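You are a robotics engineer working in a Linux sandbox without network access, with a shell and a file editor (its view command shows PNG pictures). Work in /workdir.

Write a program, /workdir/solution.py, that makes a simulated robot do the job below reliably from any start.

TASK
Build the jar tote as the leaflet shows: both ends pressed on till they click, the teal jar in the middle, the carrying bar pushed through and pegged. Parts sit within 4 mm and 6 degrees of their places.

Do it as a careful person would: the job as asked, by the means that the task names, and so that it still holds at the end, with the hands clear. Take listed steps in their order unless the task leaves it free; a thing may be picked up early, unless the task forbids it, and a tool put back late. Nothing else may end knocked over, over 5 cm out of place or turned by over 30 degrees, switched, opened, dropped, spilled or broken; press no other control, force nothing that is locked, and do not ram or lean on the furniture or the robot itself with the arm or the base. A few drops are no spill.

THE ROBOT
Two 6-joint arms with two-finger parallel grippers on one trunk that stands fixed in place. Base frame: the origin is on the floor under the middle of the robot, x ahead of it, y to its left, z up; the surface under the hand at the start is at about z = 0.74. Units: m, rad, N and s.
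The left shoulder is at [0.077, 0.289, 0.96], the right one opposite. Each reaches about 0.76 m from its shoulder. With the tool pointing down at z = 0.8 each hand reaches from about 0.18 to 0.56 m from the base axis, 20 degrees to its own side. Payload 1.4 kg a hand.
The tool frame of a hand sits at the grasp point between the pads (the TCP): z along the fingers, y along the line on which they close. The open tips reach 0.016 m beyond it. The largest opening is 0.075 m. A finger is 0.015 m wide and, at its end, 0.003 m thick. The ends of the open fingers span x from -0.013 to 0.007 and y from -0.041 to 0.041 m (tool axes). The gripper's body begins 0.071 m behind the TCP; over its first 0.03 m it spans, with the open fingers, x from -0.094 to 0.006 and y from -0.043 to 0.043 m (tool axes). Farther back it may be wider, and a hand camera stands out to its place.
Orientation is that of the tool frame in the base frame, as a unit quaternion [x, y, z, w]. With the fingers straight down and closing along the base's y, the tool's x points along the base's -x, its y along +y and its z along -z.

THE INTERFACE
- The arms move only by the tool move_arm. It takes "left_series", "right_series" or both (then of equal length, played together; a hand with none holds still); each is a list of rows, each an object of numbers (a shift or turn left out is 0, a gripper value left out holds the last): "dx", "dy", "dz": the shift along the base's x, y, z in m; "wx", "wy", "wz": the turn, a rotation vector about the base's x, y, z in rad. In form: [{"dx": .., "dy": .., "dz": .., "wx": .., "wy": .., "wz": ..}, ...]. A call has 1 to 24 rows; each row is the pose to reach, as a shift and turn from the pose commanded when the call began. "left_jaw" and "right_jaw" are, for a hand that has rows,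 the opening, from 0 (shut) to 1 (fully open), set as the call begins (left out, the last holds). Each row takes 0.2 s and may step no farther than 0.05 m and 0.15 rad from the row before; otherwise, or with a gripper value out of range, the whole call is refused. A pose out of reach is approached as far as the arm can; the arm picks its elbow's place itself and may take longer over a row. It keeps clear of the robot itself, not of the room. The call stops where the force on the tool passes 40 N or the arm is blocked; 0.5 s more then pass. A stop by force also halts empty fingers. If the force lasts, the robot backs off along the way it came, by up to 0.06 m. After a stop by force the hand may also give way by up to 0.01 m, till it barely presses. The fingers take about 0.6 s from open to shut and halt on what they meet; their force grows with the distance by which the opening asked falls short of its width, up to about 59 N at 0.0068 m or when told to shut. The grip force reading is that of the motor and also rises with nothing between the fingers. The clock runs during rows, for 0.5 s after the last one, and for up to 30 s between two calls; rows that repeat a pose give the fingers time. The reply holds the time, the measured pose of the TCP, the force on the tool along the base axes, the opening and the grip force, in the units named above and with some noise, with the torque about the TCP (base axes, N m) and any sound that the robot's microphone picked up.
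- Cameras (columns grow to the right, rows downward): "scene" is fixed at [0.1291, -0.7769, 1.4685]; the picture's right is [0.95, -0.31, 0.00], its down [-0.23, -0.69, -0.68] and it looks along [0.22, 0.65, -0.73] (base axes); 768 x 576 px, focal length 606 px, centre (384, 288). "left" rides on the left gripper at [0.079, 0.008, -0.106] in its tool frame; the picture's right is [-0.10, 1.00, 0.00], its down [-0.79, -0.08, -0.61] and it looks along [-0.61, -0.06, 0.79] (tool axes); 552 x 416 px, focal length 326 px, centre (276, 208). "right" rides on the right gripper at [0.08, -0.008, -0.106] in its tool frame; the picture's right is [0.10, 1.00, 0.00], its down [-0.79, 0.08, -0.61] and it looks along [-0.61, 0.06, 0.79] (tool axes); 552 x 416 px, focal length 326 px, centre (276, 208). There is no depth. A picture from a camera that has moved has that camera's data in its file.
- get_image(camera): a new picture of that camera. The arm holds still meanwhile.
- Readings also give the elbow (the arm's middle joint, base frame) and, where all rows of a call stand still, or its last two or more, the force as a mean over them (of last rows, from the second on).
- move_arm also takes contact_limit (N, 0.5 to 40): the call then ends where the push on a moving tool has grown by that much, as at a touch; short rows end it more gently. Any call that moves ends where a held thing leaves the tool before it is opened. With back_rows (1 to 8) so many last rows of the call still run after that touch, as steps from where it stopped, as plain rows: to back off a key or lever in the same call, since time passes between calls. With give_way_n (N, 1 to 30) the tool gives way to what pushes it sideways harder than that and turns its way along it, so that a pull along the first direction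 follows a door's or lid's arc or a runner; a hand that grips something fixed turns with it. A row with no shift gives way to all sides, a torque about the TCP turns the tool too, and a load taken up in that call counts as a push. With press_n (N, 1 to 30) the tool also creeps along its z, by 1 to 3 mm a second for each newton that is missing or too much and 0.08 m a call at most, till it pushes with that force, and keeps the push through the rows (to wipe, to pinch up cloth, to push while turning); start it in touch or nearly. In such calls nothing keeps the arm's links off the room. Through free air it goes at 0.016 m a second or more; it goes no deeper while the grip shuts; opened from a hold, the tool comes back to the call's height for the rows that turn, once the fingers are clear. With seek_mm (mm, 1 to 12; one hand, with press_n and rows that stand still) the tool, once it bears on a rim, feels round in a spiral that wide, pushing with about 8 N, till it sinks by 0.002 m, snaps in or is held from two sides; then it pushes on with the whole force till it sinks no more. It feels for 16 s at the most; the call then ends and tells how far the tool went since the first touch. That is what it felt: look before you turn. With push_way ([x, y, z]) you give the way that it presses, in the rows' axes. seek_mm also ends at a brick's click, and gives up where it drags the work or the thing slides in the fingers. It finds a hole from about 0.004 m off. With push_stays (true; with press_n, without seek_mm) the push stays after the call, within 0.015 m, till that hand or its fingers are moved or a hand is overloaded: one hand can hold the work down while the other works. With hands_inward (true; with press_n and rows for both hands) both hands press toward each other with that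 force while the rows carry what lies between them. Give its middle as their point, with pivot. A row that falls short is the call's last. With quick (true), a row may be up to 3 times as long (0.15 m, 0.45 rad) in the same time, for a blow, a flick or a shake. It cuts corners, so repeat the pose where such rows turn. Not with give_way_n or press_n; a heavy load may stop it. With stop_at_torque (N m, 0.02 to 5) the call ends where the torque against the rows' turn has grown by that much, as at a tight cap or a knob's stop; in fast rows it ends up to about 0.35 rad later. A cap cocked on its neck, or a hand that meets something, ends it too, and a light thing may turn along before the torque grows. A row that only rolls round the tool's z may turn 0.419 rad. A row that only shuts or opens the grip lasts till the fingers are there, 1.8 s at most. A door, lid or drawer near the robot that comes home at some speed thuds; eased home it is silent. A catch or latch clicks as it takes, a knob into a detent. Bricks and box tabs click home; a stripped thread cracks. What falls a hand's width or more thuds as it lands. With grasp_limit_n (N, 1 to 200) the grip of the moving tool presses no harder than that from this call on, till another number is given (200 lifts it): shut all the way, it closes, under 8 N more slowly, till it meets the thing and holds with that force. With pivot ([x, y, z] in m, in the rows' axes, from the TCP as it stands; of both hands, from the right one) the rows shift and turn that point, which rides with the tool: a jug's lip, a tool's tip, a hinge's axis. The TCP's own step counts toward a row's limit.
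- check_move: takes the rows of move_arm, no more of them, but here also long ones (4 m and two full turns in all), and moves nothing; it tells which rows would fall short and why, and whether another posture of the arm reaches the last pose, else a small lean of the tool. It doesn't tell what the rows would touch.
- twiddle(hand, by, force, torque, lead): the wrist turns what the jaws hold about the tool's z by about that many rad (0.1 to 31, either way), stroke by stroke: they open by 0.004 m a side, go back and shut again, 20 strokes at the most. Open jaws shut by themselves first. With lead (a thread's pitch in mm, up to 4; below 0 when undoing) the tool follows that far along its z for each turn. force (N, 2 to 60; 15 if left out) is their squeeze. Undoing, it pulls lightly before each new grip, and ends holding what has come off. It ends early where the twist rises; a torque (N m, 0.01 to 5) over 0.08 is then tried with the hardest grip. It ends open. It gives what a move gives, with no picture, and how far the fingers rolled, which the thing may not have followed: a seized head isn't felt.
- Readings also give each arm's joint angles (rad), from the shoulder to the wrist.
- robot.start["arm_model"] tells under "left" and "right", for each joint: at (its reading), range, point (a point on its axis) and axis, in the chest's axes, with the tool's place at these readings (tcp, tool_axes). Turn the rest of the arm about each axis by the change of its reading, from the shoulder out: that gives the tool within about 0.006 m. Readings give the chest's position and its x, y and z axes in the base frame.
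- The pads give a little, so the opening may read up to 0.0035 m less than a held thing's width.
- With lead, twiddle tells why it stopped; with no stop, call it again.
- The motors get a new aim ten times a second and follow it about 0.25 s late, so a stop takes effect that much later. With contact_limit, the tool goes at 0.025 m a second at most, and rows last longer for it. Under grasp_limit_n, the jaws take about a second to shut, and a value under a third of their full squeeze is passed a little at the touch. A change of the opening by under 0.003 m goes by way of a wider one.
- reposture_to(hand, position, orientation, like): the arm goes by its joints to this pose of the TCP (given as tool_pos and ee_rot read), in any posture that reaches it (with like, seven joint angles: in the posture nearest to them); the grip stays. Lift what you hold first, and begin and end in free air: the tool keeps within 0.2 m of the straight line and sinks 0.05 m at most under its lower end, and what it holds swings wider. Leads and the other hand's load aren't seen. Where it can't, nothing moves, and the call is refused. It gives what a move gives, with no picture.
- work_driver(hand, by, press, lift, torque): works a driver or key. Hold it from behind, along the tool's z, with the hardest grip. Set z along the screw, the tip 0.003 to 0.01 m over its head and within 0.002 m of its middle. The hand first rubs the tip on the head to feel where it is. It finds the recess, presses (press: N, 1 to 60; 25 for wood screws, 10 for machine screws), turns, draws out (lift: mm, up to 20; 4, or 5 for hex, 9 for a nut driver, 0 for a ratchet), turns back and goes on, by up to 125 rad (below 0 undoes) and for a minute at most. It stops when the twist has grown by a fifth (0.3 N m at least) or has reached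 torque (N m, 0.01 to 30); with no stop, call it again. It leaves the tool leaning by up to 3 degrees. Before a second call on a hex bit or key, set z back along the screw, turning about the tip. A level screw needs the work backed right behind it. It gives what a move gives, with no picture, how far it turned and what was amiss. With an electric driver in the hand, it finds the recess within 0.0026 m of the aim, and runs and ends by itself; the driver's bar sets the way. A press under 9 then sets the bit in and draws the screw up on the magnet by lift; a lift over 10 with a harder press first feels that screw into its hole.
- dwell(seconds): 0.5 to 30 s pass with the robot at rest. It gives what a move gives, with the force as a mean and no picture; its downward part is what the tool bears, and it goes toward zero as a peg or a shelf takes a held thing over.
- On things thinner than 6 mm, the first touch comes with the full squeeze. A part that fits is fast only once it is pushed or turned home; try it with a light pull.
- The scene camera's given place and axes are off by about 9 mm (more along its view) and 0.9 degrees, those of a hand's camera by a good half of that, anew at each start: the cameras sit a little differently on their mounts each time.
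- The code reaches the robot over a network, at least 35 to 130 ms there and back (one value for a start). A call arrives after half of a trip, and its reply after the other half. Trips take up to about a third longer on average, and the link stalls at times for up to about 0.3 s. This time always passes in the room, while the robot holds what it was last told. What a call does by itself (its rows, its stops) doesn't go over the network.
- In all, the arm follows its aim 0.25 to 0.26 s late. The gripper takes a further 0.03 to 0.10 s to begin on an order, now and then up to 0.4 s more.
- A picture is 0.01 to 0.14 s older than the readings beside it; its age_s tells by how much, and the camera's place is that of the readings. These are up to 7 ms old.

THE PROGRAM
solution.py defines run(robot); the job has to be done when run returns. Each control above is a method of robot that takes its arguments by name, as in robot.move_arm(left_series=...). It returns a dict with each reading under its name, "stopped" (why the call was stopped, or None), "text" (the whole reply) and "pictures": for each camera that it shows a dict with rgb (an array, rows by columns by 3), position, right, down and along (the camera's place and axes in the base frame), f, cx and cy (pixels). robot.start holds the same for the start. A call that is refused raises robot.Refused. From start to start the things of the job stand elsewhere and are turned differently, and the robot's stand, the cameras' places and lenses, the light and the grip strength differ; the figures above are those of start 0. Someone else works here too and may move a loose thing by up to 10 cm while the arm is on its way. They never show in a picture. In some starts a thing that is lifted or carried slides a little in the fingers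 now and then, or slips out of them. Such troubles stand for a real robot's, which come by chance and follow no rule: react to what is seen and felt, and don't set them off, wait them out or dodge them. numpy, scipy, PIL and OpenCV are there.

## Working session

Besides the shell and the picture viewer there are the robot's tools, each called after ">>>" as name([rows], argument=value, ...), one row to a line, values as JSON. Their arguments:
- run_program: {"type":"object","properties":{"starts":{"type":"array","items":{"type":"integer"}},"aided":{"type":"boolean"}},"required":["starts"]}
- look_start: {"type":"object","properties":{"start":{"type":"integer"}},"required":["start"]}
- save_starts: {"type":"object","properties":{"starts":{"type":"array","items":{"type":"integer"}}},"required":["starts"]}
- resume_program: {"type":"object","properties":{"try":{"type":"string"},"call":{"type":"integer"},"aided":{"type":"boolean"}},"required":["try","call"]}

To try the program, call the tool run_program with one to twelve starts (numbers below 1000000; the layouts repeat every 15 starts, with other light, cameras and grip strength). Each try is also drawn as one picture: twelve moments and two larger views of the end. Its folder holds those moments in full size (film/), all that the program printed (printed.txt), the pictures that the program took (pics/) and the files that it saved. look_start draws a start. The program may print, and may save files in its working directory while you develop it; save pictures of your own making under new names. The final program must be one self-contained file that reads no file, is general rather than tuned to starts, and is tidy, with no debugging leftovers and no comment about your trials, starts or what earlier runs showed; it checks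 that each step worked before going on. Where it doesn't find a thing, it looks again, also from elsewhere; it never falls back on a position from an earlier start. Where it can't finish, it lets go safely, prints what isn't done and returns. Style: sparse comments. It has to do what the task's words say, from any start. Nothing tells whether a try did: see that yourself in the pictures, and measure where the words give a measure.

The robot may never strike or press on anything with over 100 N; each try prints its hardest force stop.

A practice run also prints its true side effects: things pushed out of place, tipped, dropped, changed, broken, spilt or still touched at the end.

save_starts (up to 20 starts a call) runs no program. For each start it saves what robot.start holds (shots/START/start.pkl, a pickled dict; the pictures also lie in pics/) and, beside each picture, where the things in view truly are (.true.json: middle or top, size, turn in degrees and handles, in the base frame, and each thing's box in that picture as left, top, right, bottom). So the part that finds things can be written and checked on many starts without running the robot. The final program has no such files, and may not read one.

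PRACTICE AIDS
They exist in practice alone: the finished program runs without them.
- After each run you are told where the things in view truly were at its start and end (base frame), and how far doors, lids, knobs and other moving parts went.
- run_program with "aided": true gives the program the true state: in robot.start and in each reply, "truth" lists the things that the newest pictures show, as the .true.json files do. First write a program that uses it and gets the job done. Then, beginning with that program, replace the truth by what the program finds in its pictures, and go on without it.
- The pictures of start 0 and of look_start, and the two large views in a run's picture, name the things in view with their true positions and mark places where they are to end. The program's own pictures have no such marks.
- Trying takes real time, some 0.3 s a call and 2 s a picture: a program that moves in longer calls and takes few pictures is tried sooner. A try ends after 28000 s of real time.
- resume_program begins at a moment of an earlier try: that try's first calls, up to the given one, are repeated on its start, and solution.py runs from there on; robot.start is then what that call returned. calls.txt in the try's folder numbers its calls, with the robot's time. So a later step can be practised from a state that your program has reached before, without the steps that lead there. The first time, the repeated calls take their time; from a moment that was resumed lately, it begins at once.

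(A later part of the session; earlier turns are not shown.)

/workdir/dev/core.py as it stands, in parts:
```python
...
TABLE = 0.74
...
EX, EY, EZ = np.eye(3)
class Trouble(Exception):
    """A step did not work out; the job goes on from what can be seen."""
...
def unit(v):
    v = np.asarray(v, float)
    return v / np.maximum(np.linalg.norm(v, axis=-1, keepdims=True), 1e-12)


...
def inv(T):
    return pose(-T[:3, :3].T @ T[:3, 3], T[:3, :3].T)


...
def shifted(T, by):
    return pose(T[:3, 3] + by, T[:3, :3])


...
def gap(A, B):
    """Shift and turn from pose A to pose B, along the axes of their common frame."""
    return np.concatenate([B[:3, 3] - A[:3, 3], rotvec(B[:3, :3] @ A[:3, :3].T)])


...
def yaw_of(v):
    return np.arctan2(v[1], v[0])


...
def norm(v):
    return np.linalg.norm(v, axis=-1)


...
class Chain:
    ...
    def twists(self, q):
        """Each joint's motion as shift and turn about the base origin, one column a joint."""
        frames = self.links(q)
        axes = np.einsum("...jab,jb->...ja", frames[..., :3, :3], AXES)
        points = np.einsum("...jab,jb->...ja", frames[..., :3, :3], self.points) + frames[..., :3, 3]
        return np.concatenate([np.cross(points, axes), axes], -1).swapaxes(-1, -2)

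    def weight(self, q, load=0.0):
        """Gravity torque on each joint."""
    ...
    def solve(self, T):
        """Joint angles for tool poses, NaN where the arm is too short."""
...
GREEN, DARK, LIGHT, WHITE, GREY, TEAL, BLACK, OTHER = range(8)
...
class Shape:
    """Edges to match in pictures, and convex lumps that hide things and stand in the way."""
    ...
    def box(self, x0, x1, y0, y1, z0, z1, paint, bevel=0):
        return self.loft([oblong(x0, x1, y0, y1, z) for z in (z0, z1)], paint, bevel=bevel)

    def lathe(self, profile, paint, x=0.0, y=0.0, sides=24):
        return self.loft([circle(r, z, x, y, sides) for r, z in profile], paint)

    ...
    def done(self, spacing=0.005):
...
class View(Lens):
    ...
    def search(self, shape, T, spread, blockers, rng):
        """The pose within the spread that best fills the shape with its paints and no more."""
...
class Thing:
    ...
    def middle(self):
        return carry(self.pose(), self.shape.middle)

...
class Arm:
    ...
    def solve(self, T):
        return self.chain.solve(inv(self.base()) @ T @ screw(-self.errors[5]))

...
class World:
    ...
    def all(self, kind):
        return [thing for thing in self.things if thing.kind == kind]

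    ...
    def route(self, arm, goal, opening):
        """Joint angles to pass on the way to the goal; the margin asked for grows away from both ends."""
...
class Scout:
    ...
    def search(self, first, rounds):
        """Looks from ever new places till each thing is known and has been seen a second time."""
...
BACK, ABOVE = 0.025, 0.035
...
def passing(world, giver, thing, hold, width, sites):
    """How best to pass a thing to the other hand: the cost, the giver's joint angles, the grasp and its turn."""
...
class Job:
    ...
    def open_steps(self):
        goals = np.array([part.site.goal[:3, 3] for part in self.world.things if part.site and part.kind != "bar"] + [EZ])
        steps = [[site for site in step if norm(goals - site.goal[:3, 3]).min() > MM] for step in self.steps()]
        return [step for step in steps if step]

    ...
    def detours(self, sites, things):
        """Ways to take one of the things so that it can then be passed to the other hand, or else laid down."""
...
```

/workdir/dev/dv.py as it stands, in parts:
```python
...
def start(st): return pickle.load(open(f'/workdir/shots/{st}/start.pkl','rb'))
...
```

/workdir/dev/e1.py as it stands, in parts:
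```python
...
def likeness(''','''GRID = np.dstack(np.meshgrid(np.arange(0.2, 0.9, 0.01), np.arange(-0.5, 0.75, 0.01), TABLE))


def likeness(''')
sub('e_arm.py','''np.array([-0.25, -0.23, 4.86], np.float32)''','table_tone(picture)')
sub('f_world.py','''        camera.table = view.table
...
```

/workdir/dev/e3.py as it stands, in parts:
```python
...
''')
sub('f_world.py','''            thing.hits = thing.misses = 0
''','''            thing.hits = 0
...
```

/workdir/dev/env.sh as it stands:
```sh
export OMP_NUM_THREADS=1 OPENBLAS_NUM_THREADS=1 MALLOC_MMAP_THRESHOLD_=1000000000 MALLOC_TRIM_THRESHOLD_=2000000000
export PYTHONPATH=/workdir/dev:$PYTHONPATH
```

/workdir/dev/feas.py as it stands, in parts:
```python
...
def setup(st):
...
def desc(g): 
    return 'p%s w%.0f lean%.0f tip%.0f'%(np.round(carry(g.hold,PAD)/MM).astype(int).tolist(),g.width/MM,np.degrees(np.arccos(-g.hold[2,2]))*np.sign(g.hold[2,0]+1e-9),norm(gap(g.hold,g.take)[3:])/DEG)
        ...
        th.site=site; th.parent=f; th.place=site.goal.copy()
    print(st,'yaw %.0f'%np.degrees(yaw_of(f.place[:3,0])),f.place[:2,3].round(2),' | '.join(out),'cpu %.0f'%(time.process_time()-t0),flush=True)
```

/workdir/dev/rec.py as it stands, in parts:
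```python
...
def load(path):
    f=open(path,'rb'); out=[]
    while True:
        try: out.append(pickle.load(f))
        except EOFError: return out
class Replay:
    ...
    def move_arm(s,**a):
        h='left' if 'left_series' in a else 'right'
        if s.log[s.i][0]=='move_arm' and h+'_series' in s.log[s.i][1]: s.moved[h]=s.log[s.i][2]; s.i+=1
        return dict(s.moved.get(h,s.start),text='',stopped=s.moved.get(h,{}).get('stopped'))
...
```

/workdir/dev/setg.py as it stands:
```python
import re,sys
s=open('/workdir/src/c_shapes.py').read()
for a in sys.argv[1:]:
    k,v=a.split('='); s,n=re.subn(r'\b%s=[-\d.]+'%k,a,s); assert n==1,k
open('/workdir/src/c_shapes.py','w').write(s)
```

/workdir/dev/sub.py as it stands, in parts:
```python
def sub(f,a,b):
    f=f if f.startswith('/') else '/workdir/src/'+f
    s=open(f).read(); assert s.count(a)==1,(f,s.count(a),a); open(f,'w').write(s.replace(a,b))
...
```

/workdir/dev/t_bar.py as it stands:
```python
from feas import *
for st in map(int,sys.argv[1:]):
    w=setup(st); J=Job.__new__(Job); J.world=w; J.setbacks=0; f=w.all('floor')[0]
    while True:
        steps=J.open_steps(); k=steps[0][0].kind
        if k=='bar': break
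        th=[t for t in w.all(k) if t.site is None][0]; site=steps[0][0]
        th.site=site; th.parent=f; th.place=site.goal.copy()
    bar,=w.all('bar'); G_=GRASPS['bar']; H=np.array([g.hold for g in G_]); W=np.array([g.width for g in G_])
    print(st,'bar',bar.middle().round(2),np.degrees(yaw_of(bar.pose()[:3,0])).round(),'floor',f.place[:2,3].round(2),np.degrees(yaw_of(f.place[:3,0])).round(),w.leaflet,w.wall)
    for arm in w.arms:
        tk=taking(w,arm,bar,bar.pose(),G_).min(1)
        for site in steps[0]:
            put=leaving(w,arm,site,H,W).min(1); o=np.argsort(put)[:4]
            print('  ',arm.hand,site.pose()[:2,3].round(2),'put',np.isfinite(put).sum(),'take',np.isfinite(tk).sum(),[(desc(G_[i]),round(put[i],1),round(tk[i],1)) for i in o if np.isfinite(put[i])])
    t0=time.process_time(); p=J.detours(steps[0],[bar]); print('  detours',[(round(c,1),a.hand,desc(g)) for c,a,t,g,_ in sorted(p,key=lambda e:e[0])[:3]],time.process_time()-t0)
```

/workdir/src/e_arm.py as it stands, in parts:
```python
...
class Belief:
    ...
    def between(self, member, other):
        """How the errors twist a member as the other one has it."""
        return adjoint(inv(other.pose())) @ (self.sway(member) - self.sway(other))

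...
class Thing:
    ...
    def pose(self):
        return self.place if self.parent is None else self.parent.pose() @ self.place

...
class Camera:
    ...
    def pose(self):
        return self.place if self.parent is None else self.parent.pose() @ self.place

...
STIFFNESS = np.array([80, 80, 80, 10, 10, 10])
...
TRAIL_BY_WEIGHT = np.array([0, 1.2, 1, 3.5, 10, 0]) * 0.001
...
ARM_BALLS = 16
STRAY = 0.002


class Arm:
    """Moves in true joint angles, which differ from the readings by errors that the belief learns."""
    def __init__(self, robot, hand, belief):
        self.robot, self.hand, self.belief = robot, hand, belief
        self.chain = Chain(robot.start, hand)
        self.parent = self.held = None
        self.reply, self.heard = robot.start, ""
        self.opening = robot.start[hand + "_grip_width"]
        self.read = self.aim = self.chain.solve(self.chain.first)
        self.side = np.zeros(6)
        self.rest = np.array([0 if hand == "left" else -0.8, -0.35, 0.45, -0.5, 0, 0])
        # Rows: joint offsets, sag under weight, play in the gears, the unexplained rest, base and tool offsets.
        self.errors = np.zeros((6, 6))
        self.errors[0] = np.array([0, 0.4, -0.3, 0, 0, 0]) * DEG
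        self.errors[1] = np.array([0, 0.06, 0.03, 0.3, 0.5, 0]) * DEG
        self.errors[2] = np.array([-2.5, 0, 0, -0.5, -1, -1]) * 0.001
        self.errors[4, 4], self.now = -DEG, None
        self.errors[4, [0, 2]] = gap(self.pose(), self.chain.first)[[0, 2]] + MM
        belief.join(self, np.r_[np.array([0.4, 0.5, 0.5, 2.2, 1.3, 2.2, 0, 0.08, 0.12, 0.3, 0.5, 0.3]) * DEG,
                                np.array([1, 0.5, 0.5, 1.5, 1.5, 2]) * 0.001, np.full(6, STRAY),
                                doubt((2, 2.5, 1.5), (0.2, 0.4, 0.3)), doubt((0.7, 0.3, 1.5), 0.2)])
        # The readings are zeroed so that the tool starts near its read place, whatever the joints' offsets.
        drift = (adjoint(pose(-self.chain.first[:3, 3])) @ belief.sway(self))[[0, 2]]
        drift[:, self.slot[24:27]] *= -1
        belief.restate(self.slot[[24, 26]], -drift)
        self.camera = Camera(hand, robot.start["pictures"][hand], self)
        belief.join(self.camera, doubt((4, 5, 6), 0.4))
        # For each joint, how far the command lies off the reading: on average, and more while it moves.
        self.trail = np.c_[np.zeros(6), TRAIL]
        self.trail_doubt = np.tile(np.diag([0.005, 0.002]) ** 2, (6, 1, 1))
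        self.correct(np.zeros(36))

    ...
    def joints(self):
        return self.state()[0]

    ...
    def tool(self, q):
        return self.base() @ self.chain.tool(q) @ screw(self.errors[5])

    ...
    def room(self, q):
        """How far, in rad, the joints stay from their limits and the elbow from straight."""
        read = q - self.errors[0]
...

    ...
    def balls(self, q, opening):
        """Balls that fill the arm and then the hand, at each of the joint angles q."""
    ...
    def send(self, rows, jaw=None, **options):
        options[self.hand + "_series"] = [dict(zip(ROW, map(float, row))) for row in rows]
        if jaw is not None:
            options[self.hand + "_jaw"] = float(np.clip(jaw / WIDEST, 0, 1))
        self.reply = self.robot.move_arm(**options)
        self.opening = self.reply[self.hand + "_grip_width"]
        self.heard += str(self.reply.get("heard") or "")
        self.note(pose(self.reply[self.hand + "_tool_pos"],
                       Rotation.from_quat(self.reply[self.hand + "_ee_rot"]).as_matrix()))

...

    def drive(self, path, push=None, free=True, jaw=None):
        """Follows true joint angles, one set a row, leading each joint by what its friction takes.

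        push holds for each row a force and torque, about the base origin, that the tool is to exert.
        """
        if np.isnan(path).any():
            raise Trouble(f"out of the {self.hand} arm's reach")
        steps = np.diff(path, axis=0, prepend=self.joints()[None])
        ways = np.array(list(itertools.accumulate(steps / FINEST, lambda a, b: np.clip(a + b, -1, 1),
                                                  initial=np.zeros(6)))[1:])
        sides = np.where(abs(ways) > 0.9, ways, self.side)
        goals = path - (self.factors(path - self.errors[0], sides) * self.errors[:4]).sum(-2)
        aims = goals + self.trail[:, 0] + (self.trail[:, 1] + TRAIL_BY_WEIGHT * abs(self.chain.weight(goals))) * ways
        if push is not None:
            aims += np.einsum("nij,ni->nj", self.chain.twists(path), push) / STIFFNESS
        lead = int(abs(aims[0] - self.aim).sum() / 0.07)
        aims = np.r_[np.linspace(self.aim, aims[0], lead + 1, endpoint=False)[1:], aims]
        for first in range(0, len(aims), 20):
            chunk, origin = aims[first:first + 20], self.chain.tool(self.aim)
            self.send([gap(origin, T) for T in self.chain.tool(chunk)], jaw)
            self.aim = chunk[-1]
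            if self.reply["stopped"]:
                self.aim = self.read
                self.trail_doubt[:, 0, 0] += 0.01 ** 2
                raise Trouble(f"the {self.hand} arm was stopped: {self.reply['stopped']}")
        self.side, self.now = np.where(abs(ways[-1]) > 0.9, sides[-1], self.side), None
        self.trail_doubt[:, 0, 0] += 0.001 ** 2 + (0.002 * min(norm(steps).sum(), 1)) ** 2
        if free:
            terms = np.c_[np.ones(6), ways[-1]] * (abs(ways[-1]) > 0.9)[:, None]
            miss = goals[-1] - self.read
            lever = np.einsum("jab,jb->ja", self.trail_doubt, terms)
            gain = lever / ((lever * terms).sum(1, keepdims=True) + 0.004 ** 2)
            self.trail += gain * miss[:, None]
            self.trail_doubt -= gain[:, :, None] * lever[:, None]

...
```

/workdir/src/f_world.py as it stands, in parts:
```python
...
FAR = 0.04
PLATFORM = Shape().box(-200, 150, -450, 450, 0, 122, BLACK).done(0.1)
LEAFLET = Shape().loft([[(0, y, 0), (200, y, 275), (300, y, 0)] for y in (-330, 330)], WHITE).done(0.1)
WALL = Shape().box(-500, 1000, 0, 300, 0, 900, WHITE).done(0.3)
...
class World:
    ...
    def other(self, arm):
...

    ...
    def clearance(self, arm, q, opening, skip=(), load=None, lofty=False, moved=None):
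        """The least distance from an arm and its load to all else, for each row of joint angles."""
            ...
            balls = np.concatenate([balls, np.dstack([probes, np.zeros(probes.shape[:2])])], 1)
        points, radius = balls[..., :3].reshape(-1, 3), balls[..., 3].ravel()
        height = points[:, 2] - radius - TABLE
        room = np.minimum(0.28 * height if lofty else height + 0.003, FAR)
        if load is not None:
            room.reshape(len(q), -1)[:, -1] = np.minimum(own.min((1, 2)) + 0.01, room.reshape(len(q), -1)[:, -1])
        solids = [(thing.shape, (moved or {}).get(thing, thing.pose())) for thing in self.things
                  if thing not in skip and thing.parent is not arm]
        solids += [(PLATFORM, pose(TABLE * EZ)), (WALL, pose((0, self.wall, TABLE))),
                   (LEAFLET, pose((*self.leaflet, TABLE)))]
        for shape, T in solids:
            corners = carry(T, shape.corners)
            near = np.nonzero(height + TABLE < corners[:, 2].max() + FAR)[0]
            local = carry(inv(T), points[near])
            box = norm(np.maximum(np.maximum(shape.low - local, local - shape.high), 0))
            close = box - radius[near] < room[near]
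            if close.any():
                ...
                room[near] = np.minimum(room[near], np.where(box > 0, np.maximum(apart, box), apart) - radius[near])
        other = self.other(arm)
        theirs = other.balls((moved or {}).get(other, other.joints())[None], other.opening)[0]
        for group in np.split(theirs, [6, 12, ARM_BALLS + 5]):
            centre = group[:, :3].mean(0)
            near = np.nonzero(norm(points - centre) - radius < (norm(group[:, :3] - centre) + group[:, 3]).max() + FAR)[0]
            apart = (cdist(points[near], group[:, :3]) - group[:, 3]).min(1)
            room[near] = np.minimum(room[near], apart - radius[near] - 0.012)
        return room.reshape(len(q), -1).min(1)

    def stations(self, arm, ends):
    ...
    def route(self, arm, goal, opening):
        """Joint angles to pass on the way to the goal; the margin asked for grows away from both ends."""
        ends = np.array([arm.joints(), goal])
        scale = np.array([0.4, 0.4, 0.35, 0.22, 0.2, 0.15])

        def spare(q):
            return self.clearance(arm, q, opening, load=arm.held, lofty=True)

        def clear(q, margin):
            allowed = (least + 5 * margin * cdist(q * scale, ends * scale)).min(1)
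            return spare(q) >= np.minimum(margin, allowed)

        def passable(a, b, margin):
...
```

```bash
cd /workdir/dev; . ./env.sh; python setg.py b_z=7.4 g_t=1.0 g_tz=1.1 g_z=21.9 g_c=1.6 g_cz=2.0; python - <<'E'
from sub import *
sub('e_arm.py',"""        self.reply = self.robot.move_arm(**options)
""","""        try:
            self.reply = self.robot.move_arm(**options)
        except self.robot.Refused as refusal:
            raise Trouble(f"the {self.hand} arm refused a move: {refusal}") from None
""")
between('e_arm.py',"        aims = goals + self.trail[:, 0]","        self.side, self.now = np.where(abs(ways[-1])","""        aims = self.leading(goals, ways)
        if push is not None:
            aims += np.einsum("nij,ni->nj", self.chain.twists(path), push) / STIFFNESS
        lead = int(abs(aims[0] - self.aim).sum() / 0.07)
        aims = np.r_[np.linspace(self.aim, aims[0], lead + 1, endpoint=False)[1:], aims]
        for first in range(0, len(aims), 20):
            chunk, origin = aims[first:first + 20], self.chain.tool(self.aim)
            self.send([gap(origin, T) for T in self.chain.tool(chunk)], jaw)
            self.aim = chunk[-1]
            if self.reply["stopped"] or "out of reach" in self.reply["text"]:
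                self.halt(path)
""")
sub('e_arm.py',"""            miss = goals[-1] - self.read
""","""            miss = np.clip(goals[-1] - self.read, -0.04, 0.04)
""")
sub('e_arm.py',"""    def drive(self, path, push=None""","""    def leading(self, goals, ways):
        \"\"\"The command that brings the joints to these readings when they come the given ways.\"\"\"
        return goals + self.trail[:, 0] + (self.trail[:, 1] + TRAIL_BY_WEIGHT * abs(self.chain.weight(goals))) * ways

    def halt(self, path):
        \"\"\"The robot has cut a move short. Where it met a fixed thing, that posture is shunned from now on.\"\"\"
        self.aim = self.read if self.reply["stopped"] else self.leading(self.read, self.side)
        self.trail_doubt[:, 0, 0] += 0.01 ** 2
        if "robot's body" in self.reply["text"] or "was blocked" in self.reply["text"]:
            ahead = path[norm(path - self.joints()).argmin():][:3][-1]
            self.shunned.append(self.joints() + 0.1 * unit(ahead - self.joints()))
        raise Trouble(f"the {self.hand} arm was stopped: {self.reply['stopped'] or 'out of reach'}")

    def drive(self, path, push=None""")
sub('e_arm.py',"""        self.side = np.zeros(6)
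        self.rest""","""        self.side, self.shunned = np.zeros(6), []
        self.rest""")
sub('e_arm.py',"STRAY = 0.002\n","STRAY = 0.002\n# About how far each joint moves the hand, in metres a radian.\nLEVERS = np.array([0.4, 0.4, 0.35, 0.22, 0.2, 0.15])\n")
s=open('/workdir/src/f_world.py').read()
s=s.replace("        scale = np.array([0.4, 0.4, 0.35, 0.22, 0.2, 0.15])\n","").replace("* scale","* LEVERS")
open('/workdir/src/f_world.py','w').write(s)
sub('f_world.py',"PLATFORM = Shape().box(-200, 150, -450, 450, 0, 122, BLACK).done(0.1)","STAND = Shape().box(-200, 160, -460, 460, 0, 132, BLACK).done(0.1)\nPOLE = Shape().lathe([(42, 0), (42, 900)], BLACK, -40, 0, 12).done(0.3)".replace("STAND","PLATFORM"))
sub('f_world.py',"solids += [(PLATFORM, pose(TABLE * EZ)), (WALL","solids += [(PLATFORM, pose(TABLE * EZ)), (POLE, pose(TABLE * EZ)), (WALL")
sub('f_world.py',"""        return room.reshape(len(q), -1).min(1)
""","""        hand, upper = balls[:, ARM_BALLS:ARM_BALLS + 28, None], balls[:, None, :4]
        folded = 2 * (norm(hand[..., :3] - upper[..., :3]) - hand[..., 3] - upper[..., 3] - 0.004).min((1, 2))
        shunned = [norm((q - posture) * LEVERS) - 0.02 for posture in arm.shunned]
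        return np.min([room.reshape(len(q), -1).min(1), folded] + shunned, 0)
""")
E
grep -n "scale" ../src/f_world.py; python build.py; cat > t_self2.py <<'E'
from dv import *
import re,collections
D=pickle.load(open('/workdir/runs/027_start4/checks.pkl','rb'))
class R_: start=start(4)
w=World(R_); w.wall=2; w.leaflet=(2,0)
for a in w.arms: a.errors[:]=0
ok=[];bad=[]
for h,path,oq,op,text in D:
    a=w.arms[h=='right']; m=re.search(r'\(row (\d+): ([^;]*)',text); k=int(m[1])-1 if m else 24
    c=w.clearance(a,path,op,moved={w.other(a):oq})*1e3; ok+=list(c[:k])
    if m and 'joint' not in m[2]: bad.append((c[k].round(),m[2][-9:],path[k]))
print(np.percentile(ok,[1,3,5,10,20]))
for b in sorted(bad,key=lambda b:-b[0])[:12]: print(*b)
print(w.clearance(w.arms[0],np.array([[0.05,-0.21,0.77,-0.47,-0.4,-0.05],w.arms[0].rest]),.02),w.clearance(w.arms[1],np.array([[1.48,-0.15,0.44,-0.56,-0.29,-1.45]]),.02,moved={w.arms[0]:w.arms[0].rest}))
E
python t_self2.py; python feas.py 0 1 2 3 4 5 6 7 8 9 10 11 12 13 14
```

```text
139:            for scale in (1,) if sound(found) else (1, 1, 2, 3) if thing.parent in self.arms else (1, 1, 1):
140:                slack = scale * adjoint(inv(eye)) @ thing.sway() @ self.slack(thing)
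145:                    self.belief.loosen(thing.slot, scale * self.slack(thing))
2274 lines
[-33.18 -22.18 -14.16  -0.17  22.66]
5.0 other arm [ 0.66 -0.3   0.68 -1.19 -0.57 -0.05]
3.0 ot's body [-1.11  0.29  0.66 -0.82  0.57  0.54]
-1.0 ot's body [-1.01 -0.01  1.14 -1.34  0.63 -1.37]
-1.0 ot's body [-0.91  0.29  0.42 -0.64 -0.16  0.38]
-1.0 ot's body [-0.6   0.31  0.74 -0.81 -0.42 -1.04]
-1.0 ot's body [-1.16  0.01  1.02 -1.1   0.82 -0.85]
-1.0 ot's body [ 0.01  0.31  0.96 -0.92 -0.73  0.57]
-1.0 ot's body [-0.17  0.12  0.8  -0.58 -0.31  0.33]
-1.0 ot's body [ 0.47  0.34  0.59 -0.54  0.56 -0.44]
-2.0 ot's body [ 0.12  0.38  1.04 -1.15  0.73 -1.47]
-3.0 ot's body [-0.84  0.23  0.97 -0.97  0.49 -0.78]
-4.0 ot's body [-0.83 -0.22  0.92 -0.83  0.01  0.87]
[-0.05  0.03] [-0.03]
0 yaw -91 [ 0.38 -0.03] end 1.0 l | end 0.4 l | sla 0.5 l | sla 0.5 r | sla 1.0 l | sla 1.0 r | jar 1.7 r | tea 0.0 r | jar 0.4 r | bar 1.4 r p[30, 0, 2] w16 lean0 tip0 | bar 0.8 l p[-75, 0, 2] w16 lean-30 tip0 | peg 1.8 r | peg 1.7 r cpu 14
1 yaw -82 [ 0.44 -0.08] end 1.2 l | end 0.1 l | sla 0.5 r | sla 1.7 r | sla 1.5 l | sla 3.5 r | jar 1.7 r | tea 0.0 r | jar 2.7 r | bar 2.6 r p[60, 0, 2] w16 lean0 tip0 | bar 1.3 r p[-90, 0, 2] w16 lean15 tip0 | peg 2.1 l | peg 2.2 r cpu 11
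2 yaw -97 [ 0.41 -0.07] end 0.7 l | end 0.1 l | sla 0.5 r | sla 0.9 l | sla 2.0 r | sla 3.0 r | jar 1.7 r | tea 0.0 r | jar 0.4 r | bar 1.4 r p[30, 0, 2] w16 lean0 tip0 | bar 2.0 l p[-75, 0, 2] w16 lean-30 tip0 | peg 1.8 r | peg 1.7 r cpu 14
3 yaw -87 [ 0.45 -0.07] end 1.2 r | end 0.6 l | sla 0.5 r | sla 1.6 r | sla 1.4 l | sla 3.3 r | jar 1.7 r | tea 0.0 r | jar 0.5 r | bar 4.5 r p[-60, 0, 2] w16 lean-15 tip0 | bar 2.0 l p[-60, -3, 0] w16 lean90 tip0 | peg 2.3 r | peg 2.1 r cpu 12
4 yaw 52 [0.38 0.01] end 0.4 l | end 0.4 l | sla 0.5 l | sla 0.5 l | sla 2.9 l | sla 3.0 r | jar 1.7 r | tea 0.0 r | jar 0.4 r | bar inf l p[-120, 0, 2] w16 lean-45 tip0 | bar 2.2 r p[75, 0, 2] w16 lean-30 tip0 | peg 2.2 r | peg 2.1 l cpu 13
5 yaw 85 [0.44 0.  ] end 0.7 l | end 0.4 l | sla 0.5 l | sla 1.0 l | sla 2.3 r | sla 3.1 l | jar 1.7 r | tea 0.1 r | jar 0.4 r | bar 2.0 r p[30, 0, 2] w16 lean0 tip0 | bar 0.9 l p[-75, 0, 2] w16 lean-30 tip0 | peg 2.1 l | peg 1.7 r cpu 13
6 yaw 92 [ 0.41 -0.04] end 1.3 l | end 0.6 l | sla 0.5 r | sla 0.5 r | sla 1.0 l | sla 2.7 r | jar 1.7 r | tea 0.0 r | jar 0.4 r | bar 1.4 r p[30, 0, 2] w16 lean0 tip0 | bar 0.8 l p[-75, 0, 2] w16 lean-30 tip0 | peg 2.1 l | peg 1.8 r cpu 12
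7 yaw -89 [0.37 0.01] end 0.2 l | end 0.0 l | sla 0.5 r | sla 0.5 l | sla 1.5 l | sla 3.0 r | jar 1.7 r | tea 0.0 r | jar 0.4 r | bar 1.8 r p[45, 0, 2] w16 lean0 tip0 | bar 0.5 l p[-75, 0, 2] w16 lean-15 tip0 | peg 2.1 l | peg 1.7 r cpu 12
8 yaw -88 [ 0.43 -0.08] end 0.8 r | end 0.4 l | sla 0.5 l | sla 0.7 r | sla 1.4 l | sla 2.9 r | jar 1.7 r | tea 0.0 r | jar 0.4 r | bar 1.7 r p[45, 0, 2] w16 lean0 tip0 | bar 2.2 r p[75, 0, 2] w16 lean-30 tip0 | peg 2.1 l | peg 1.8 r cpu 11
9 yaw -125 [ 0.43 -0.08] end 0.7 l | end 0.6 l | sla 0.5 l | sla 1.8 r | sla 1.1 l | sla 5.1 r p[-30, 0, 14] w12 lean-40 tip15 | jar 1.7 r | tea 0.0 r | jar 0.4 r | bar inf l p[-120, 0, 2] w16 lean-45 tip0 | bar 0.5 r p[-75, 0, 2] w16 lean-15 tip0 | peg 2.1 r | peg 2.1 r cpu 11
10 yaw -90 [ 0.42 -0.08] end 0.8 l | end 0.1 l | sla 0.5 l | sla 0.5 r | sla 2.1 r | sla 2.9 r | jar 1.7 r | tea 0.0 r | jar 0.4 r | bar 2.3 r p[30, 0, 2] w16 lean-15 tip0 | bar 2.0 r p[75, 0, 2] w16 lean-15 tip0 | peg 1.7 r | peg 1.7 r cpu 11
11 yaw -97 [0.4  0.03] end 0.6 l | end 0.4 l | sla 0.5 r | sla 0.7 l | sla 2.0 l | sla 2.5 r | jar 1.7 r | tea 0.0 r | jar 0.4 r | bar 3.4 r p[-60, 0, 2] w16 lean0 tip0 | bar 0.8 l p[-75, 0, 2] w16 lean-15 tip0 | peg 2.1 l | peg 2.1 r cpu 15
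12 yaw -113 [0.32 0.03] end 0.1 l | end 0.0 l | sla 0.5 l | sla 0.5 l | sla 1.1 l | sla 3.0 l | jar 1.7 r | tea 0.0 r | jar 0.4 r | bar 3.9 l p[45, 0, 2] w16 lean-30 tip0 | bar 0.5 r p[-75, 0, 2] w16 lean-15 tip0 | peg 2.1 r | peg 2.1 r cpu 11
13 yaw -96 [ 0.42 -0.05] end 1.0 r | end 0.4 l | sla 0.5 l | sla 0.8 r | sla 1.0 l | sla 2.8 l | jar 1.7 r | tea 0.0 r | jar 0.4 r | bar 1.5 r p[30, 0, 2] w16 lean0 tip0 | bar 1.3 l p[-75, 0, 2] w16 lean-30 tip0 | peg 2.1 l | peg 1.7 r cpu 11
14 yaw -91 [ 0.42 -0.08] end 1.7 l | end 0.6 l | sla 0.5 r | sla 0.6 r | sla 1.3 l | sla 4.4 l p[0, 0, 14] w12 lean-30 tip0 | jar 1.7 r | tea 0.0 r | jar 0.4 r | bar 1.7 r p[45, 0, 2] w16 lean0 tip0 | bar 2.0 r p[75, 0, 2] w16 lean-15 tip0 | peg 1.6 r | peg 1.7 r cpu 12
```

```bash
cd /workdir/dev; . ./env.sh; cat > t_pass.py <<'E'
from feas import *
def put(a,q): a.read=q-a.errors[0]; a.now=None; a.read=a.read+q-a.joints(); a.now=None
for st in map(int,sys.argv[1:]):
  for seed in range(3):
    w=setup(st); w.rng=np.random.default_rng(seed); J=Job.__new__(Job); J.world=w; J.setbacks=0; f=w.all('floor')[0]
    while True:
        steps=J.open_steps(); k=steps[0][0].kind
        if k=='bar': break
        th=[t for t in w.all(k) if t.site is None][0]; site=steps[0][0]
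        th.site=site; th.parent=f; th.place=site.goal.copy()
    bar,=w.all('bar'); t0=time.process_time()
    p=J.detours(steps[0],[bar]); c,a,t,g,turn=min(p,key=lambda e:e[0]); print(st,'bar',bar.middle().round(2),np.degrees(yaw_of(bar.pose()[:3,0])).round(),'detour',np.sort([e[0] for e in p]).round(1),a.hand,desc(g),'cpu %.0f'%(time.process_time()-t0))
    bar.place=bar.place@turn; put(a,a.solve(shifted(bar.pose()@g.take,.045*EZ))); bar.parent=a; bar.place=inv(g.hold); a.held=bar; a.opening=.015; q0=a.joints().copy(); o=w.other(a)
    for i in range(3):
        put(a,q0); t0=time.process_time(); c,q,g2,turn=passing(w,a,bar,inv(bar.place),a.opening,steps[0])
        if q is None: print('   inf'); continue
        r1=w.route(a,q,a.opening); put(a,q); T=bar.pose()@turn
        q2=o.solve(shifted(T@g2.take@pose(-BACK*EZ),ABOVE*EZ)); r2=w.route(o,q2,g2.opening)
        print('   %.1f'%c,desc(g2),q,q2,bar.middle().round(2),T[:3,0].round(1),None if r1 is None else len(r1),None if r2 is None else len(r2),'cpu %.0f'%(time.process_time()-t0))
E
python t_pass.py 4 9
```

```text
4 bar [ 0.45 -0.15  0.75] 179.0 detour [11.3 12.3 12.4 31.3 31.3 31.4 31.4 31.8 31.8 31.8] left p[120, 0, 2] w16 lean15 tip0 cpu 2
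   8.1 p[-105, 0, 2] w16 lean-15 tip0 [-0.19 -0.06  0.34 -0.64 -0.35  1.31] [ 1.14  0.02 -0.02 -0.3  -0.43  0.1 ] [0.31 0.03 1.  ] [0.4 0.9 0. ] 4 2 cpu 10
   8.1 p[-105, 0, 2] w16 lean-15 tip0 [-0.13  0.41 -0.12 -0.73 -0.45  1.41] [ 0.75  0.36 -0.47 -0.29 -0.34  0.64] [0.46 0.02 1.01] [ 0.3  0.9 -0.1] 4 2 cpu 6
   8.0 p[-120, 0, 2] w16 lean0 tip0 [-0.44  0.19 -0.23 -0.48 -0.    1.34] [ 0.93 -0.1   0.17 -0.48 -0.49  0.15] [ 0.37 -0.02  1.03] [0.4 0.8 0.3] 5 2 cpu 1
4 bar [ 0.45 -0.15  0.75] 179.0 detour [11.9 12.1 31.2 31.4 31.6 31.6 31.7 31.7 31.8 31.9] left p[-30, 0, 2] w16 lean-30 tip0 cpu 2
   8.1 p[120, 0, 2] w16 lean15 tip0 [-1.13  0.24  0.2  -1.14  0.36 -0.12] [ 0.03  0.07 -0.02 -0.31  0.26 -1.03] [ 0.33 -0.1   0.97] [ 0.5 -0.9  0.2] 3 2 cpu 1
   8.1 p[-120, 0, 2] w16 lean-15 tip0 [-0.89  0.27 -0.13 -0.53 -0.23 -0.84] [ 0.5  -0.25  0.2  -0.29  0.19  0.89] [ 0.31 -0.05  1.  ] [0.2 1.  0.1] 3 2 cpu 1
   8.1 p[120, 0, 2] w16 lean15 tip0 [-0.64 -0.05  0.32 -0.59  0.04 -0.57] [ 0.46  0.38 -0.06 -0.56  0.51 -1.65] [0.33 0.12 0.97] [ 0.4 -0.9 -0.3] 3 2 cpu 2
4 bar [ 0.45 -0.15  0.75] 179.0 detour [12.  31.1 31.1 31.3 31.3 31.4 31.4 31.7 31.7 33.2] left p[-30, 0, 2] w16 lean-30 tip0 cpu 1
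   8.2 p[-120, 0, 2] w16 lean-15 tip0 [-0.48  0.08 -0.01 -0.51 -0.48 -1.65] [ 1.02  0.16 -0.3  -0.24 -0.45  0.16] [0.38 0.05 1.04] [0.5 0.9 0.1] 3 2 cpu 1
   8.1 p[-120, 0, 2] w16 lean-15 tip0 [-0.73 -0.5   0.56 -0.79  0.22 -0.87] [ 0.97  0.01  0.04 -0.79 -0.13  0.97] [0.32 0.14 1.04] [-0.3  1.   0.1] 3 2 cpu 1
   8.1 p[-120, 0, 2] w16 lean-15 tip0 [-0.75  0.51 -0.39 -0.58 -0.33 -1.12] [ 0.4  -0.11  0.13 -0.42  0.05  0.89] [ 0.4  -0.08  0.99] [0.3 1.  0. ] 3 2 cpu 1
9 bar [ 0.46 -0.25  0.75] -1.0 detour [ 3.6  3.7  3.8  3.8  4.  31.4 31.5 31.6] right p[60, 0, 2] w16 lean0 tip0 cpu 1
   inf
   1.9 p[30, -3, 0] w16 lean90 tip0 [ 0.28  0.19  0.13 -0.55  0.33 -0.53] [-1.14 -0.11  0.97 -2.11 -0.07 -1.84] [ 0.3  -0.12  0.96] [-1.   0.2 -0.1] 4 2 cpu 0
   inf
9 bar [ 0.46 -0.25  0.75] -1.0 detour [ 3.8  4.1  4.2  6.  31.5 31.5 31.7 32.1] right p[15, 0, 2] w16 lean0 tip0 cpu 2
   inf
   2.0 p[30, -3, 0] w16 lean90 tip0 [ 0.24  0.34  0.04 -0.61  0.29 -1.68] [-0.92  0.32  0.85 -2.76  0.56  1.19] [ 0.44 -0.1   0.96] [-0.2  0.9  0.3] 3 3 cpu 1
   inf
9 bar [ 0.46 -0.25  0.75] -1.0 detour [ 4.9 31.3 31.5 31.6 31.7 31.7 31.8 31.9] right p[75, 0, 2] w16 lean0 tip0 cpu 1
   2.7 p[30, -3, 0] w16 lean90 tip0 [ 0.34  0.32 -0.02 -0.36  0.22 -1.84] [-0.82 -0.17  1.11 -2.4   0.38  1.42] [ 0.39 -0.03  0.98] [-0.1  1.   0.2] 3 5 cpu 1
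   2.6 p[30, -3, 0] w16 lean90 tip0 [ 0.08 -0.28  0.61 -0.5   0.2  -1.63] [-1.33  0.15  1.04 -2.8   0.84  1.29] [ 0.29 -0.13  0.97] [-0.1  1.   0.2] 3 4 cpu 1
   2.8 p[30, -3, 0] w16 lean90 tip0 [ 0.1  -0.02  0.28 -0.4   0.27 -1.34] [-1.41  0.2   0.86 -2.8   1.24  1.11] [ 0.31 -0.11  1.01] [-0.4  0.9  0.2] 3 4 cpu 1
```

```bash
cd /workdir/dev; . ./env.sh; python t_bar.py 4 9 12 3 11 | sed 's/np.float64//g' | cut -c1-330; grep -E "plan bar|TROUBLE" ../runs/024_start{4,12}/live.txt ../runs/023_start*/live.txt | cut -c1-150
```

```text
4 bar [ 0.45 -0.15  0.75] 179.0 floor [0.38 0.01] 52.0 [0.6450000000000004, 0.0700000000000005] 0.5300000000000009
   left [ 0.31 -0.08] put 0 take 2 []
   left [0.45 0.1 ] put 2 take 2 [('p[45, 0, 2] w16 lean-30 tip0', (0.8), (inf)), ('p[60, 0, 2] w16 lean-30 tip0', (1.5), (inf))]
   right [ 0.31 -0.08] put 0 take 41 []
   right [0.45 0.1 ] put 0 take 41 []
  detours [((11.9), 'left', 'p[-30, 0, 2] w16 lean-30 tip0'), ((12.1), 'left', 'p[120, 0, 2] w16 lean15 tip0'), ((31.2), 'right', 'p[-60, 0, 2] w16 lean0 tip0')] 2.1340015230000002
9 bar [ 0.46 -0.25  0.75] -1.0 floor [ 0.43 -0.08] -125.0 [0.6850000000000004, -0.06999999999999962] 0.4300000000000008
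   left [0.49 0.02] put 1 take 0 [('p[30, -3, 0] w16 lean90 tip0', (0.6), (inf))]
   left [ 0.36 -0.17] put 0 take 0 []
   right [0.49 0.02] put 0 take 32 []
   right [ 0.36 -0.17] put 16 take 32 [('p[-30, 0, 2] w16 lean-45 tip0', (1.7), (inf)), ('p[-30, 0, 2] w16 lean-30 tip0', (1.7), (inf)), ('p[-45, 0, 2] w16 lean-30 tip0', (2.0), (inf)), ('p[-45, 0, 2] w16 lean-15 tip0', (2.0), (inf))]
  detours [((3.8), 'right', 'p[15, 0, 2] w16 lean0 tip0'), ((4.1), 'right', 'p[30, 0, 2] w16 lean0 tip0'), ((4.2), 'right', 'p[60, 0, 2] w16 lean0 tip0')] 1.0414330460000003
12 bar [ 0.38 -0.15  0.75] 178.0 floor [0.32 0.03] -113.0 [0.6250000000000003, -0.029999999999999583] 0.4900000000000009
   left [0.37 0.13] put 17 take 6 [('p[30, 0, 2] w16 lean0 tip0', (0.2), (inf)), ('p[30, 0, 2] w16 lean-15 tip0', (0.3), (inf)), ('p[30, 0, 2] w16 lean15 tip0', (0.5), (inf)), ('p[45, 0, 2] w16 lean-30 tip0', (0.5), (3.1))]
   left [ 0.28 -0.08] put 0 take 6 []
   right [0.37 0.13] put 0 take 43 []
   right [ 0.28 -0.08] put 4 take 43 [('p[-45, 0, 2] w16 lean0 tip0', (2.9), (inf)), ('p[-30, 0, 2] w16 lean-15 tip0', (4.4), (inf)), ('p[-60, 0, 2] w16 lean15 tip0', (5.1), (2.2)), ('p[-75, 0, 2] w16 lean15 tip0', (5.6), (inf))]
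  detours [((10.6), 'right', 'p[90, 0, 2] w16 lean0 tip0'), ((10.7), 'right', 'p[105, 0, 2] w16 lean0 tip0'), ((10.8), 'left', 'p[105, 0, 2] w16 lean0 tip0')] 2.4998012810000008
3 bar [ 0.42 -0.24  0.75] 1.0 floor [ 0.45 -0.07] -87.0 [0.6450000000000004, -0.22999999999999976] 0.44000000000000083
   left [0.45 0.05] put 14 take 0 [('p[45, 0, 2] w16 lean15 tip0', (1.1), (inf)), ('p[30, 0, 2] w16 lean15 tip0', (1.2), (inf)), ('p[-30, 0, 2] w16 lean-45 tip0', (1.7), (inf)), ('p[-30, 0, 2] w16 lean-30 tip0', (1.7), (inf))]
   left [ 0.46 -0.18] put 0 take 0 []
   right [0.45 0.05] put 2 take 14 [('p[60, -3, 0] w16 lean90 tip0', (1.8), (inf)), ('p[-60, -3, 0] w16 lean90 tip0', (3.5), (inf))]
   right [ 0.46 -0.18] put 23 take 14 [('p[30, 0, 2] w16 lean0 tip0', (0.2), (inf)), ('p[45, 0, 2] w16 lean0 tip0', (0.5), (inf)), ('p[30, 0, 2] w16 lean15 tip0', (0.7), (inf)), ('p[30, 0, 2] w16 lean-15 tip0', (0.8), (inf))]
  detours [((3.7), 'right', 'p[-120, 0, 2] w16 lean0 tip0'), ((4.4), 'right', 'p[-105, 0, 2] w16 lean-15 tip0'), ((4.6), 'right', 'p[-90, 0, 2] w16 lean-15 tip0')] 1.6021219979999994
11 bar [ 0.4  -0.2   0.75] 0.0 floor [0.4  0.03] -97.0 [0.6150000000000003, -0.019999999999999574] 0.48000000000000087
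   left [0.41 0.15] put 11 take 6 [('p[30, 0, 2] w16 lean0 tip0', (0.2), (inf)), ('p[30, 0, 2] w16 lean-15 tip0', (0.4), (inf)), ('p[45, 0, 2] w16 lean-15 tip0', (0.6), (inf)), ('p[60, 0, 2] w16 lean-15 tip0', (0.8), (inf))]
   left [ 0.39 -0.08] put 0 take 6 []
   right [0.41 0.15] put 0 take 65 []
   right [ 0.39 -0.08] put 26 take 65 [('p[45, 0, 2] w16 lean30 tip0', (0.7), (inf)), ('p[30, 0, 2] w16 lean30 tip0', (0.8), (inf)), ('p[60, 0, 2] w16 lean30 tip0', (0.8), (inf)), ('p[75, 0, 2] w16 lean30 tip0', (1.1), (inf))]
  detours [((3.9), 'left', 'p[-30, 0, 2] w16 lean-45 tip0'), ((4.2), 'left', 'p[-45, 0, 2] w16 lean-45 tip0'), ((4.8), 'left', 'p[105, 0, 2] w16 lean15 tip0')] 2.3443553789999996
../runs/024_start4/live.txt:[226 t475 c51] TROUBLE out of the right arm's reach
../runs/024_start4/live.txt:[230 t485 c51] TROUBLE the slat is not where it was
../runs/024_start12/live.txt:[295 t600 c80] TROUBLE the fingers missed the teal jar
../runs/024_start12/live.txt:[299 t608 c81] TROUBLE the teal jar has shifted
../runs/024_start12/live.txt:[331 t700 c85] TROUBLE the right arm was stopped: stopped in row 4 (right hand): the force on the tool passed its limit a
../runs/024_start12/live.txt:[464 t1233 c88] TROUBLE the right arm was stopped: stopped in row 20 (right hand): the arm was blocked (forearm on someth
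../runs/024_start12/live.txt:[467 t1248 c88] TROUBLE the right arm was stopped: stopped in row 20 (right hand): the arm was blocked; the commanded pos
../runs/024_start12/live.txt:[489 t1320 c89] TROUBLE the left arm was stopped: stopped in row 11 (left hand): the arm was blocked (forearm on somethin
../runs/024_start12/live.txt:[497 t1345 c90] TROUBLE the right arm was stopped: stopped in row 15 (right hand): the arm was blocked; the commanded pos
../runs/023_start1/live.txt:[157 t287 c39] TROUBLE out of the left arm's reach
../runs/023_start1/live.txt:[157 t287 c39] TROUBLE out of the left arm's reach
../runs/023_start1/live.txt:[290 t548 c72] plan bar's first end 2.432 right [60.  0.  2.] [ 0.  0. -1.] tip 0
../runs/023_start1/live.txt:[324 t620 c84] TROUBLE the bar is not where it was
../runs/023_start1/live.txt:[363 t700 c93] TROUBLE the bar is not where it was
../runs/023_start1/live.txt:[430 t851 c113] plan bar's first end 1.513 right [30.  0.  2.] [ 0.  0. -1.] tip 0
../runs/023_start1/live.txt:[473 t940 c131] TROUBLE the bar is not where it was
../runs/023_start2/live.txt:[31 t60 c15] TROUBLE the end is not where it was
../runs/023_start2/live.txt:[91 t204 c53] TROUBLE the end is not where it was
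../runs/023_start2/live.txt:[148 t340 c86] TROUBLE the end is not where it was
../runs/023_start2/live.txt:[202 t462 c116] TROUBLE the end is not where it was
../runs/023_start2/live.txt:[261 t594 c149] TROUBLE the end is not where it was
../runs/023_start3/live.txt:[161 t308 c41] TROUBLE the slat has shifted
../runs/023_start3/live.txt:[306 t585 c74] plan bar's first end 4.761 right [-60.   0.   2.] [ 0.26  0.   -0.97] tip 0
../runs/023_start3/live.txt:[390 t713 c87] plan bar 1.521 left [-90.  -3.   0.] [0. 1. 0.] tip 0
../runs/023_start4/live.txt:[104 t204 c28] TROUBLE the left arm was stopped: stopped in row 20 (left hand): the held thing left the tool; the commande
../runs/023_start4/live.txt:[199 t402 c55] TROUBLE no hand can bring the slat
../runs/023_start4/live.txt:[199 t402 c56] TROUBLE no hand can bring the slat
../runs/023_start4/live.txt:[199 t402 c56] TROUBLE no hand can bring the slat
../runs/023_start4/live.txt:[199 t402 c57] TROUBLE no hand can bring the slat
../runs/023_start5/live.txt:[298 t589 c80] TROUBLE the right arm was stopped: stopped in row 10 (right hand): the held thing left the tool; the comman
../runs/023_start5/live.txt:[360 t708 c96] plan bar's first end 2.303 right [30.  0.  2.] [ 0.  0. -1.] tip 0
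../runs/023_start5/live.txt:[436 t838 c117] TROUBLE the bar is not where it was
../runs/023_start5/live.txt:[467 t900 c122] TROUBLE the bar is not where it was
../runs/023_start5/live.txt:[612 t1210 c169] TROUBLE no bar was in sight
../runs/023_start5/live.txt:[753 t1503 c216] TROUBLE no bar was in sight
../runs/023_start6/live.txt:[296 t556 c71] plan bar's first end 1.365 right [30.  0.  2.] [ 0.  0. -1.] tip 0
../runs/023_start6/live.txt:[360 t678 c87] TROUBLE the bar is not where it was
../runs/023_start6/live.txt:[420 t796 c102] TROUBLE the bar is not where it was
../runs/023_start6/live.txt:[511 t993 c127] plan bar's first end 2.6 right [45.  0.  2.] [ 0.26  0.   -0.97] tip 0
../runs/023_start6/live.txt:[514 t1001 c127] TROUBLE the bar has shifted
../runs/023_start6/live.txt:[514 t1001 c127] plan bar's first end 2.309 right [30.  0.  2.] [ 0.  0. -1.] tip 0
../runs/023_start6/live.txt:[538 t1062 c137] TROUBLE the bar is not where it was
../runs/023_start6/live.txt:[580 t1155 c148] TROUBLE the bar is not where it was
../runs/023_start7/live.txt:[228 t474 c71] TROUBLE the slat is not where it was
../runs/023_start7/live.txt:[267 t558 c81] TROUBLE the slat is not where it was
../runs/023_start7/live.txt:[362 t768 c108] TROUBLE the slat is not where it was
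../runs/023_start7/live.txt:[417 t890 c135] TROUBLE no hand can bring the slat
../runs/023_start7/live.txt:[417 t890 c138] TROUBLE no hand can bring the slat
../runs/023_start8/live.txt:[287 t560 c75] plan bar's first end 1.646 right [45.  0.  2.] [ 0.  0. -1.] tip 0
../runs/023_start8/live.txt:[325 t626 c82] plan bar 1.794 left [-90.  -3.   0.] [0. 1. 0.] tip 0
../runs/023_start8/live.txt:[399 t797 c106] TROUBLE the peg did not stay in its place
../runs/023_start8/live.txt:[411 t823 c109] plan bar 0.3738 right [-60.   0.   2.] [ 0.26  0.   -0.97] tip 0
```

>>> look_start(start=4)

```text
time: 0.0
left_tool_pos: [0.3224, 0.2257, 0.986]
left_ee_rot: [0.0, 1.0, -0.005, 0.0]
left_force: [-0.6, 0.1, 0.7]
left_wrist_torque: [0.0, 0.01, 0.04]
left_grip_width: 0.0752
left_grasp_force: 0.1
left_joint angles: [0.232, 0.161, 0.0, 1.627, 1.351, 1.56, 0.232]
left_elbow: [0.1206, 0.2858, 1.2223]
right_tool_pos: [0.2684, -0.053, 0.9585]
right_ee_rot: [-0.002, 1.0, 0.0, 0.003]
right_force: [0.4, 0.8, 0.2]
right_wrist_torque: [0.02, 0.01, -0.01]
right_grip_width: 0.075
right_grasp_force: 0.1
right_joint angles: [0.778, 0.307, 0.0, 1.553, 1.276, 1.576, 0.773]
right_elbow: [0.1329, -0.2304, 1.2125]
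chest position: [-0.0001, 0.0001, 0.9599]
chest axes: [[1.0, 0.0, 0.0], [0.0, 1.0, 0.0], [0.0, 0.0, 1.0]]
pictures: runs/028_start4/pics/000_scene.png, runs/028_start4/pics/000_right.png, runs/028_start4/pics/000_left.png
```

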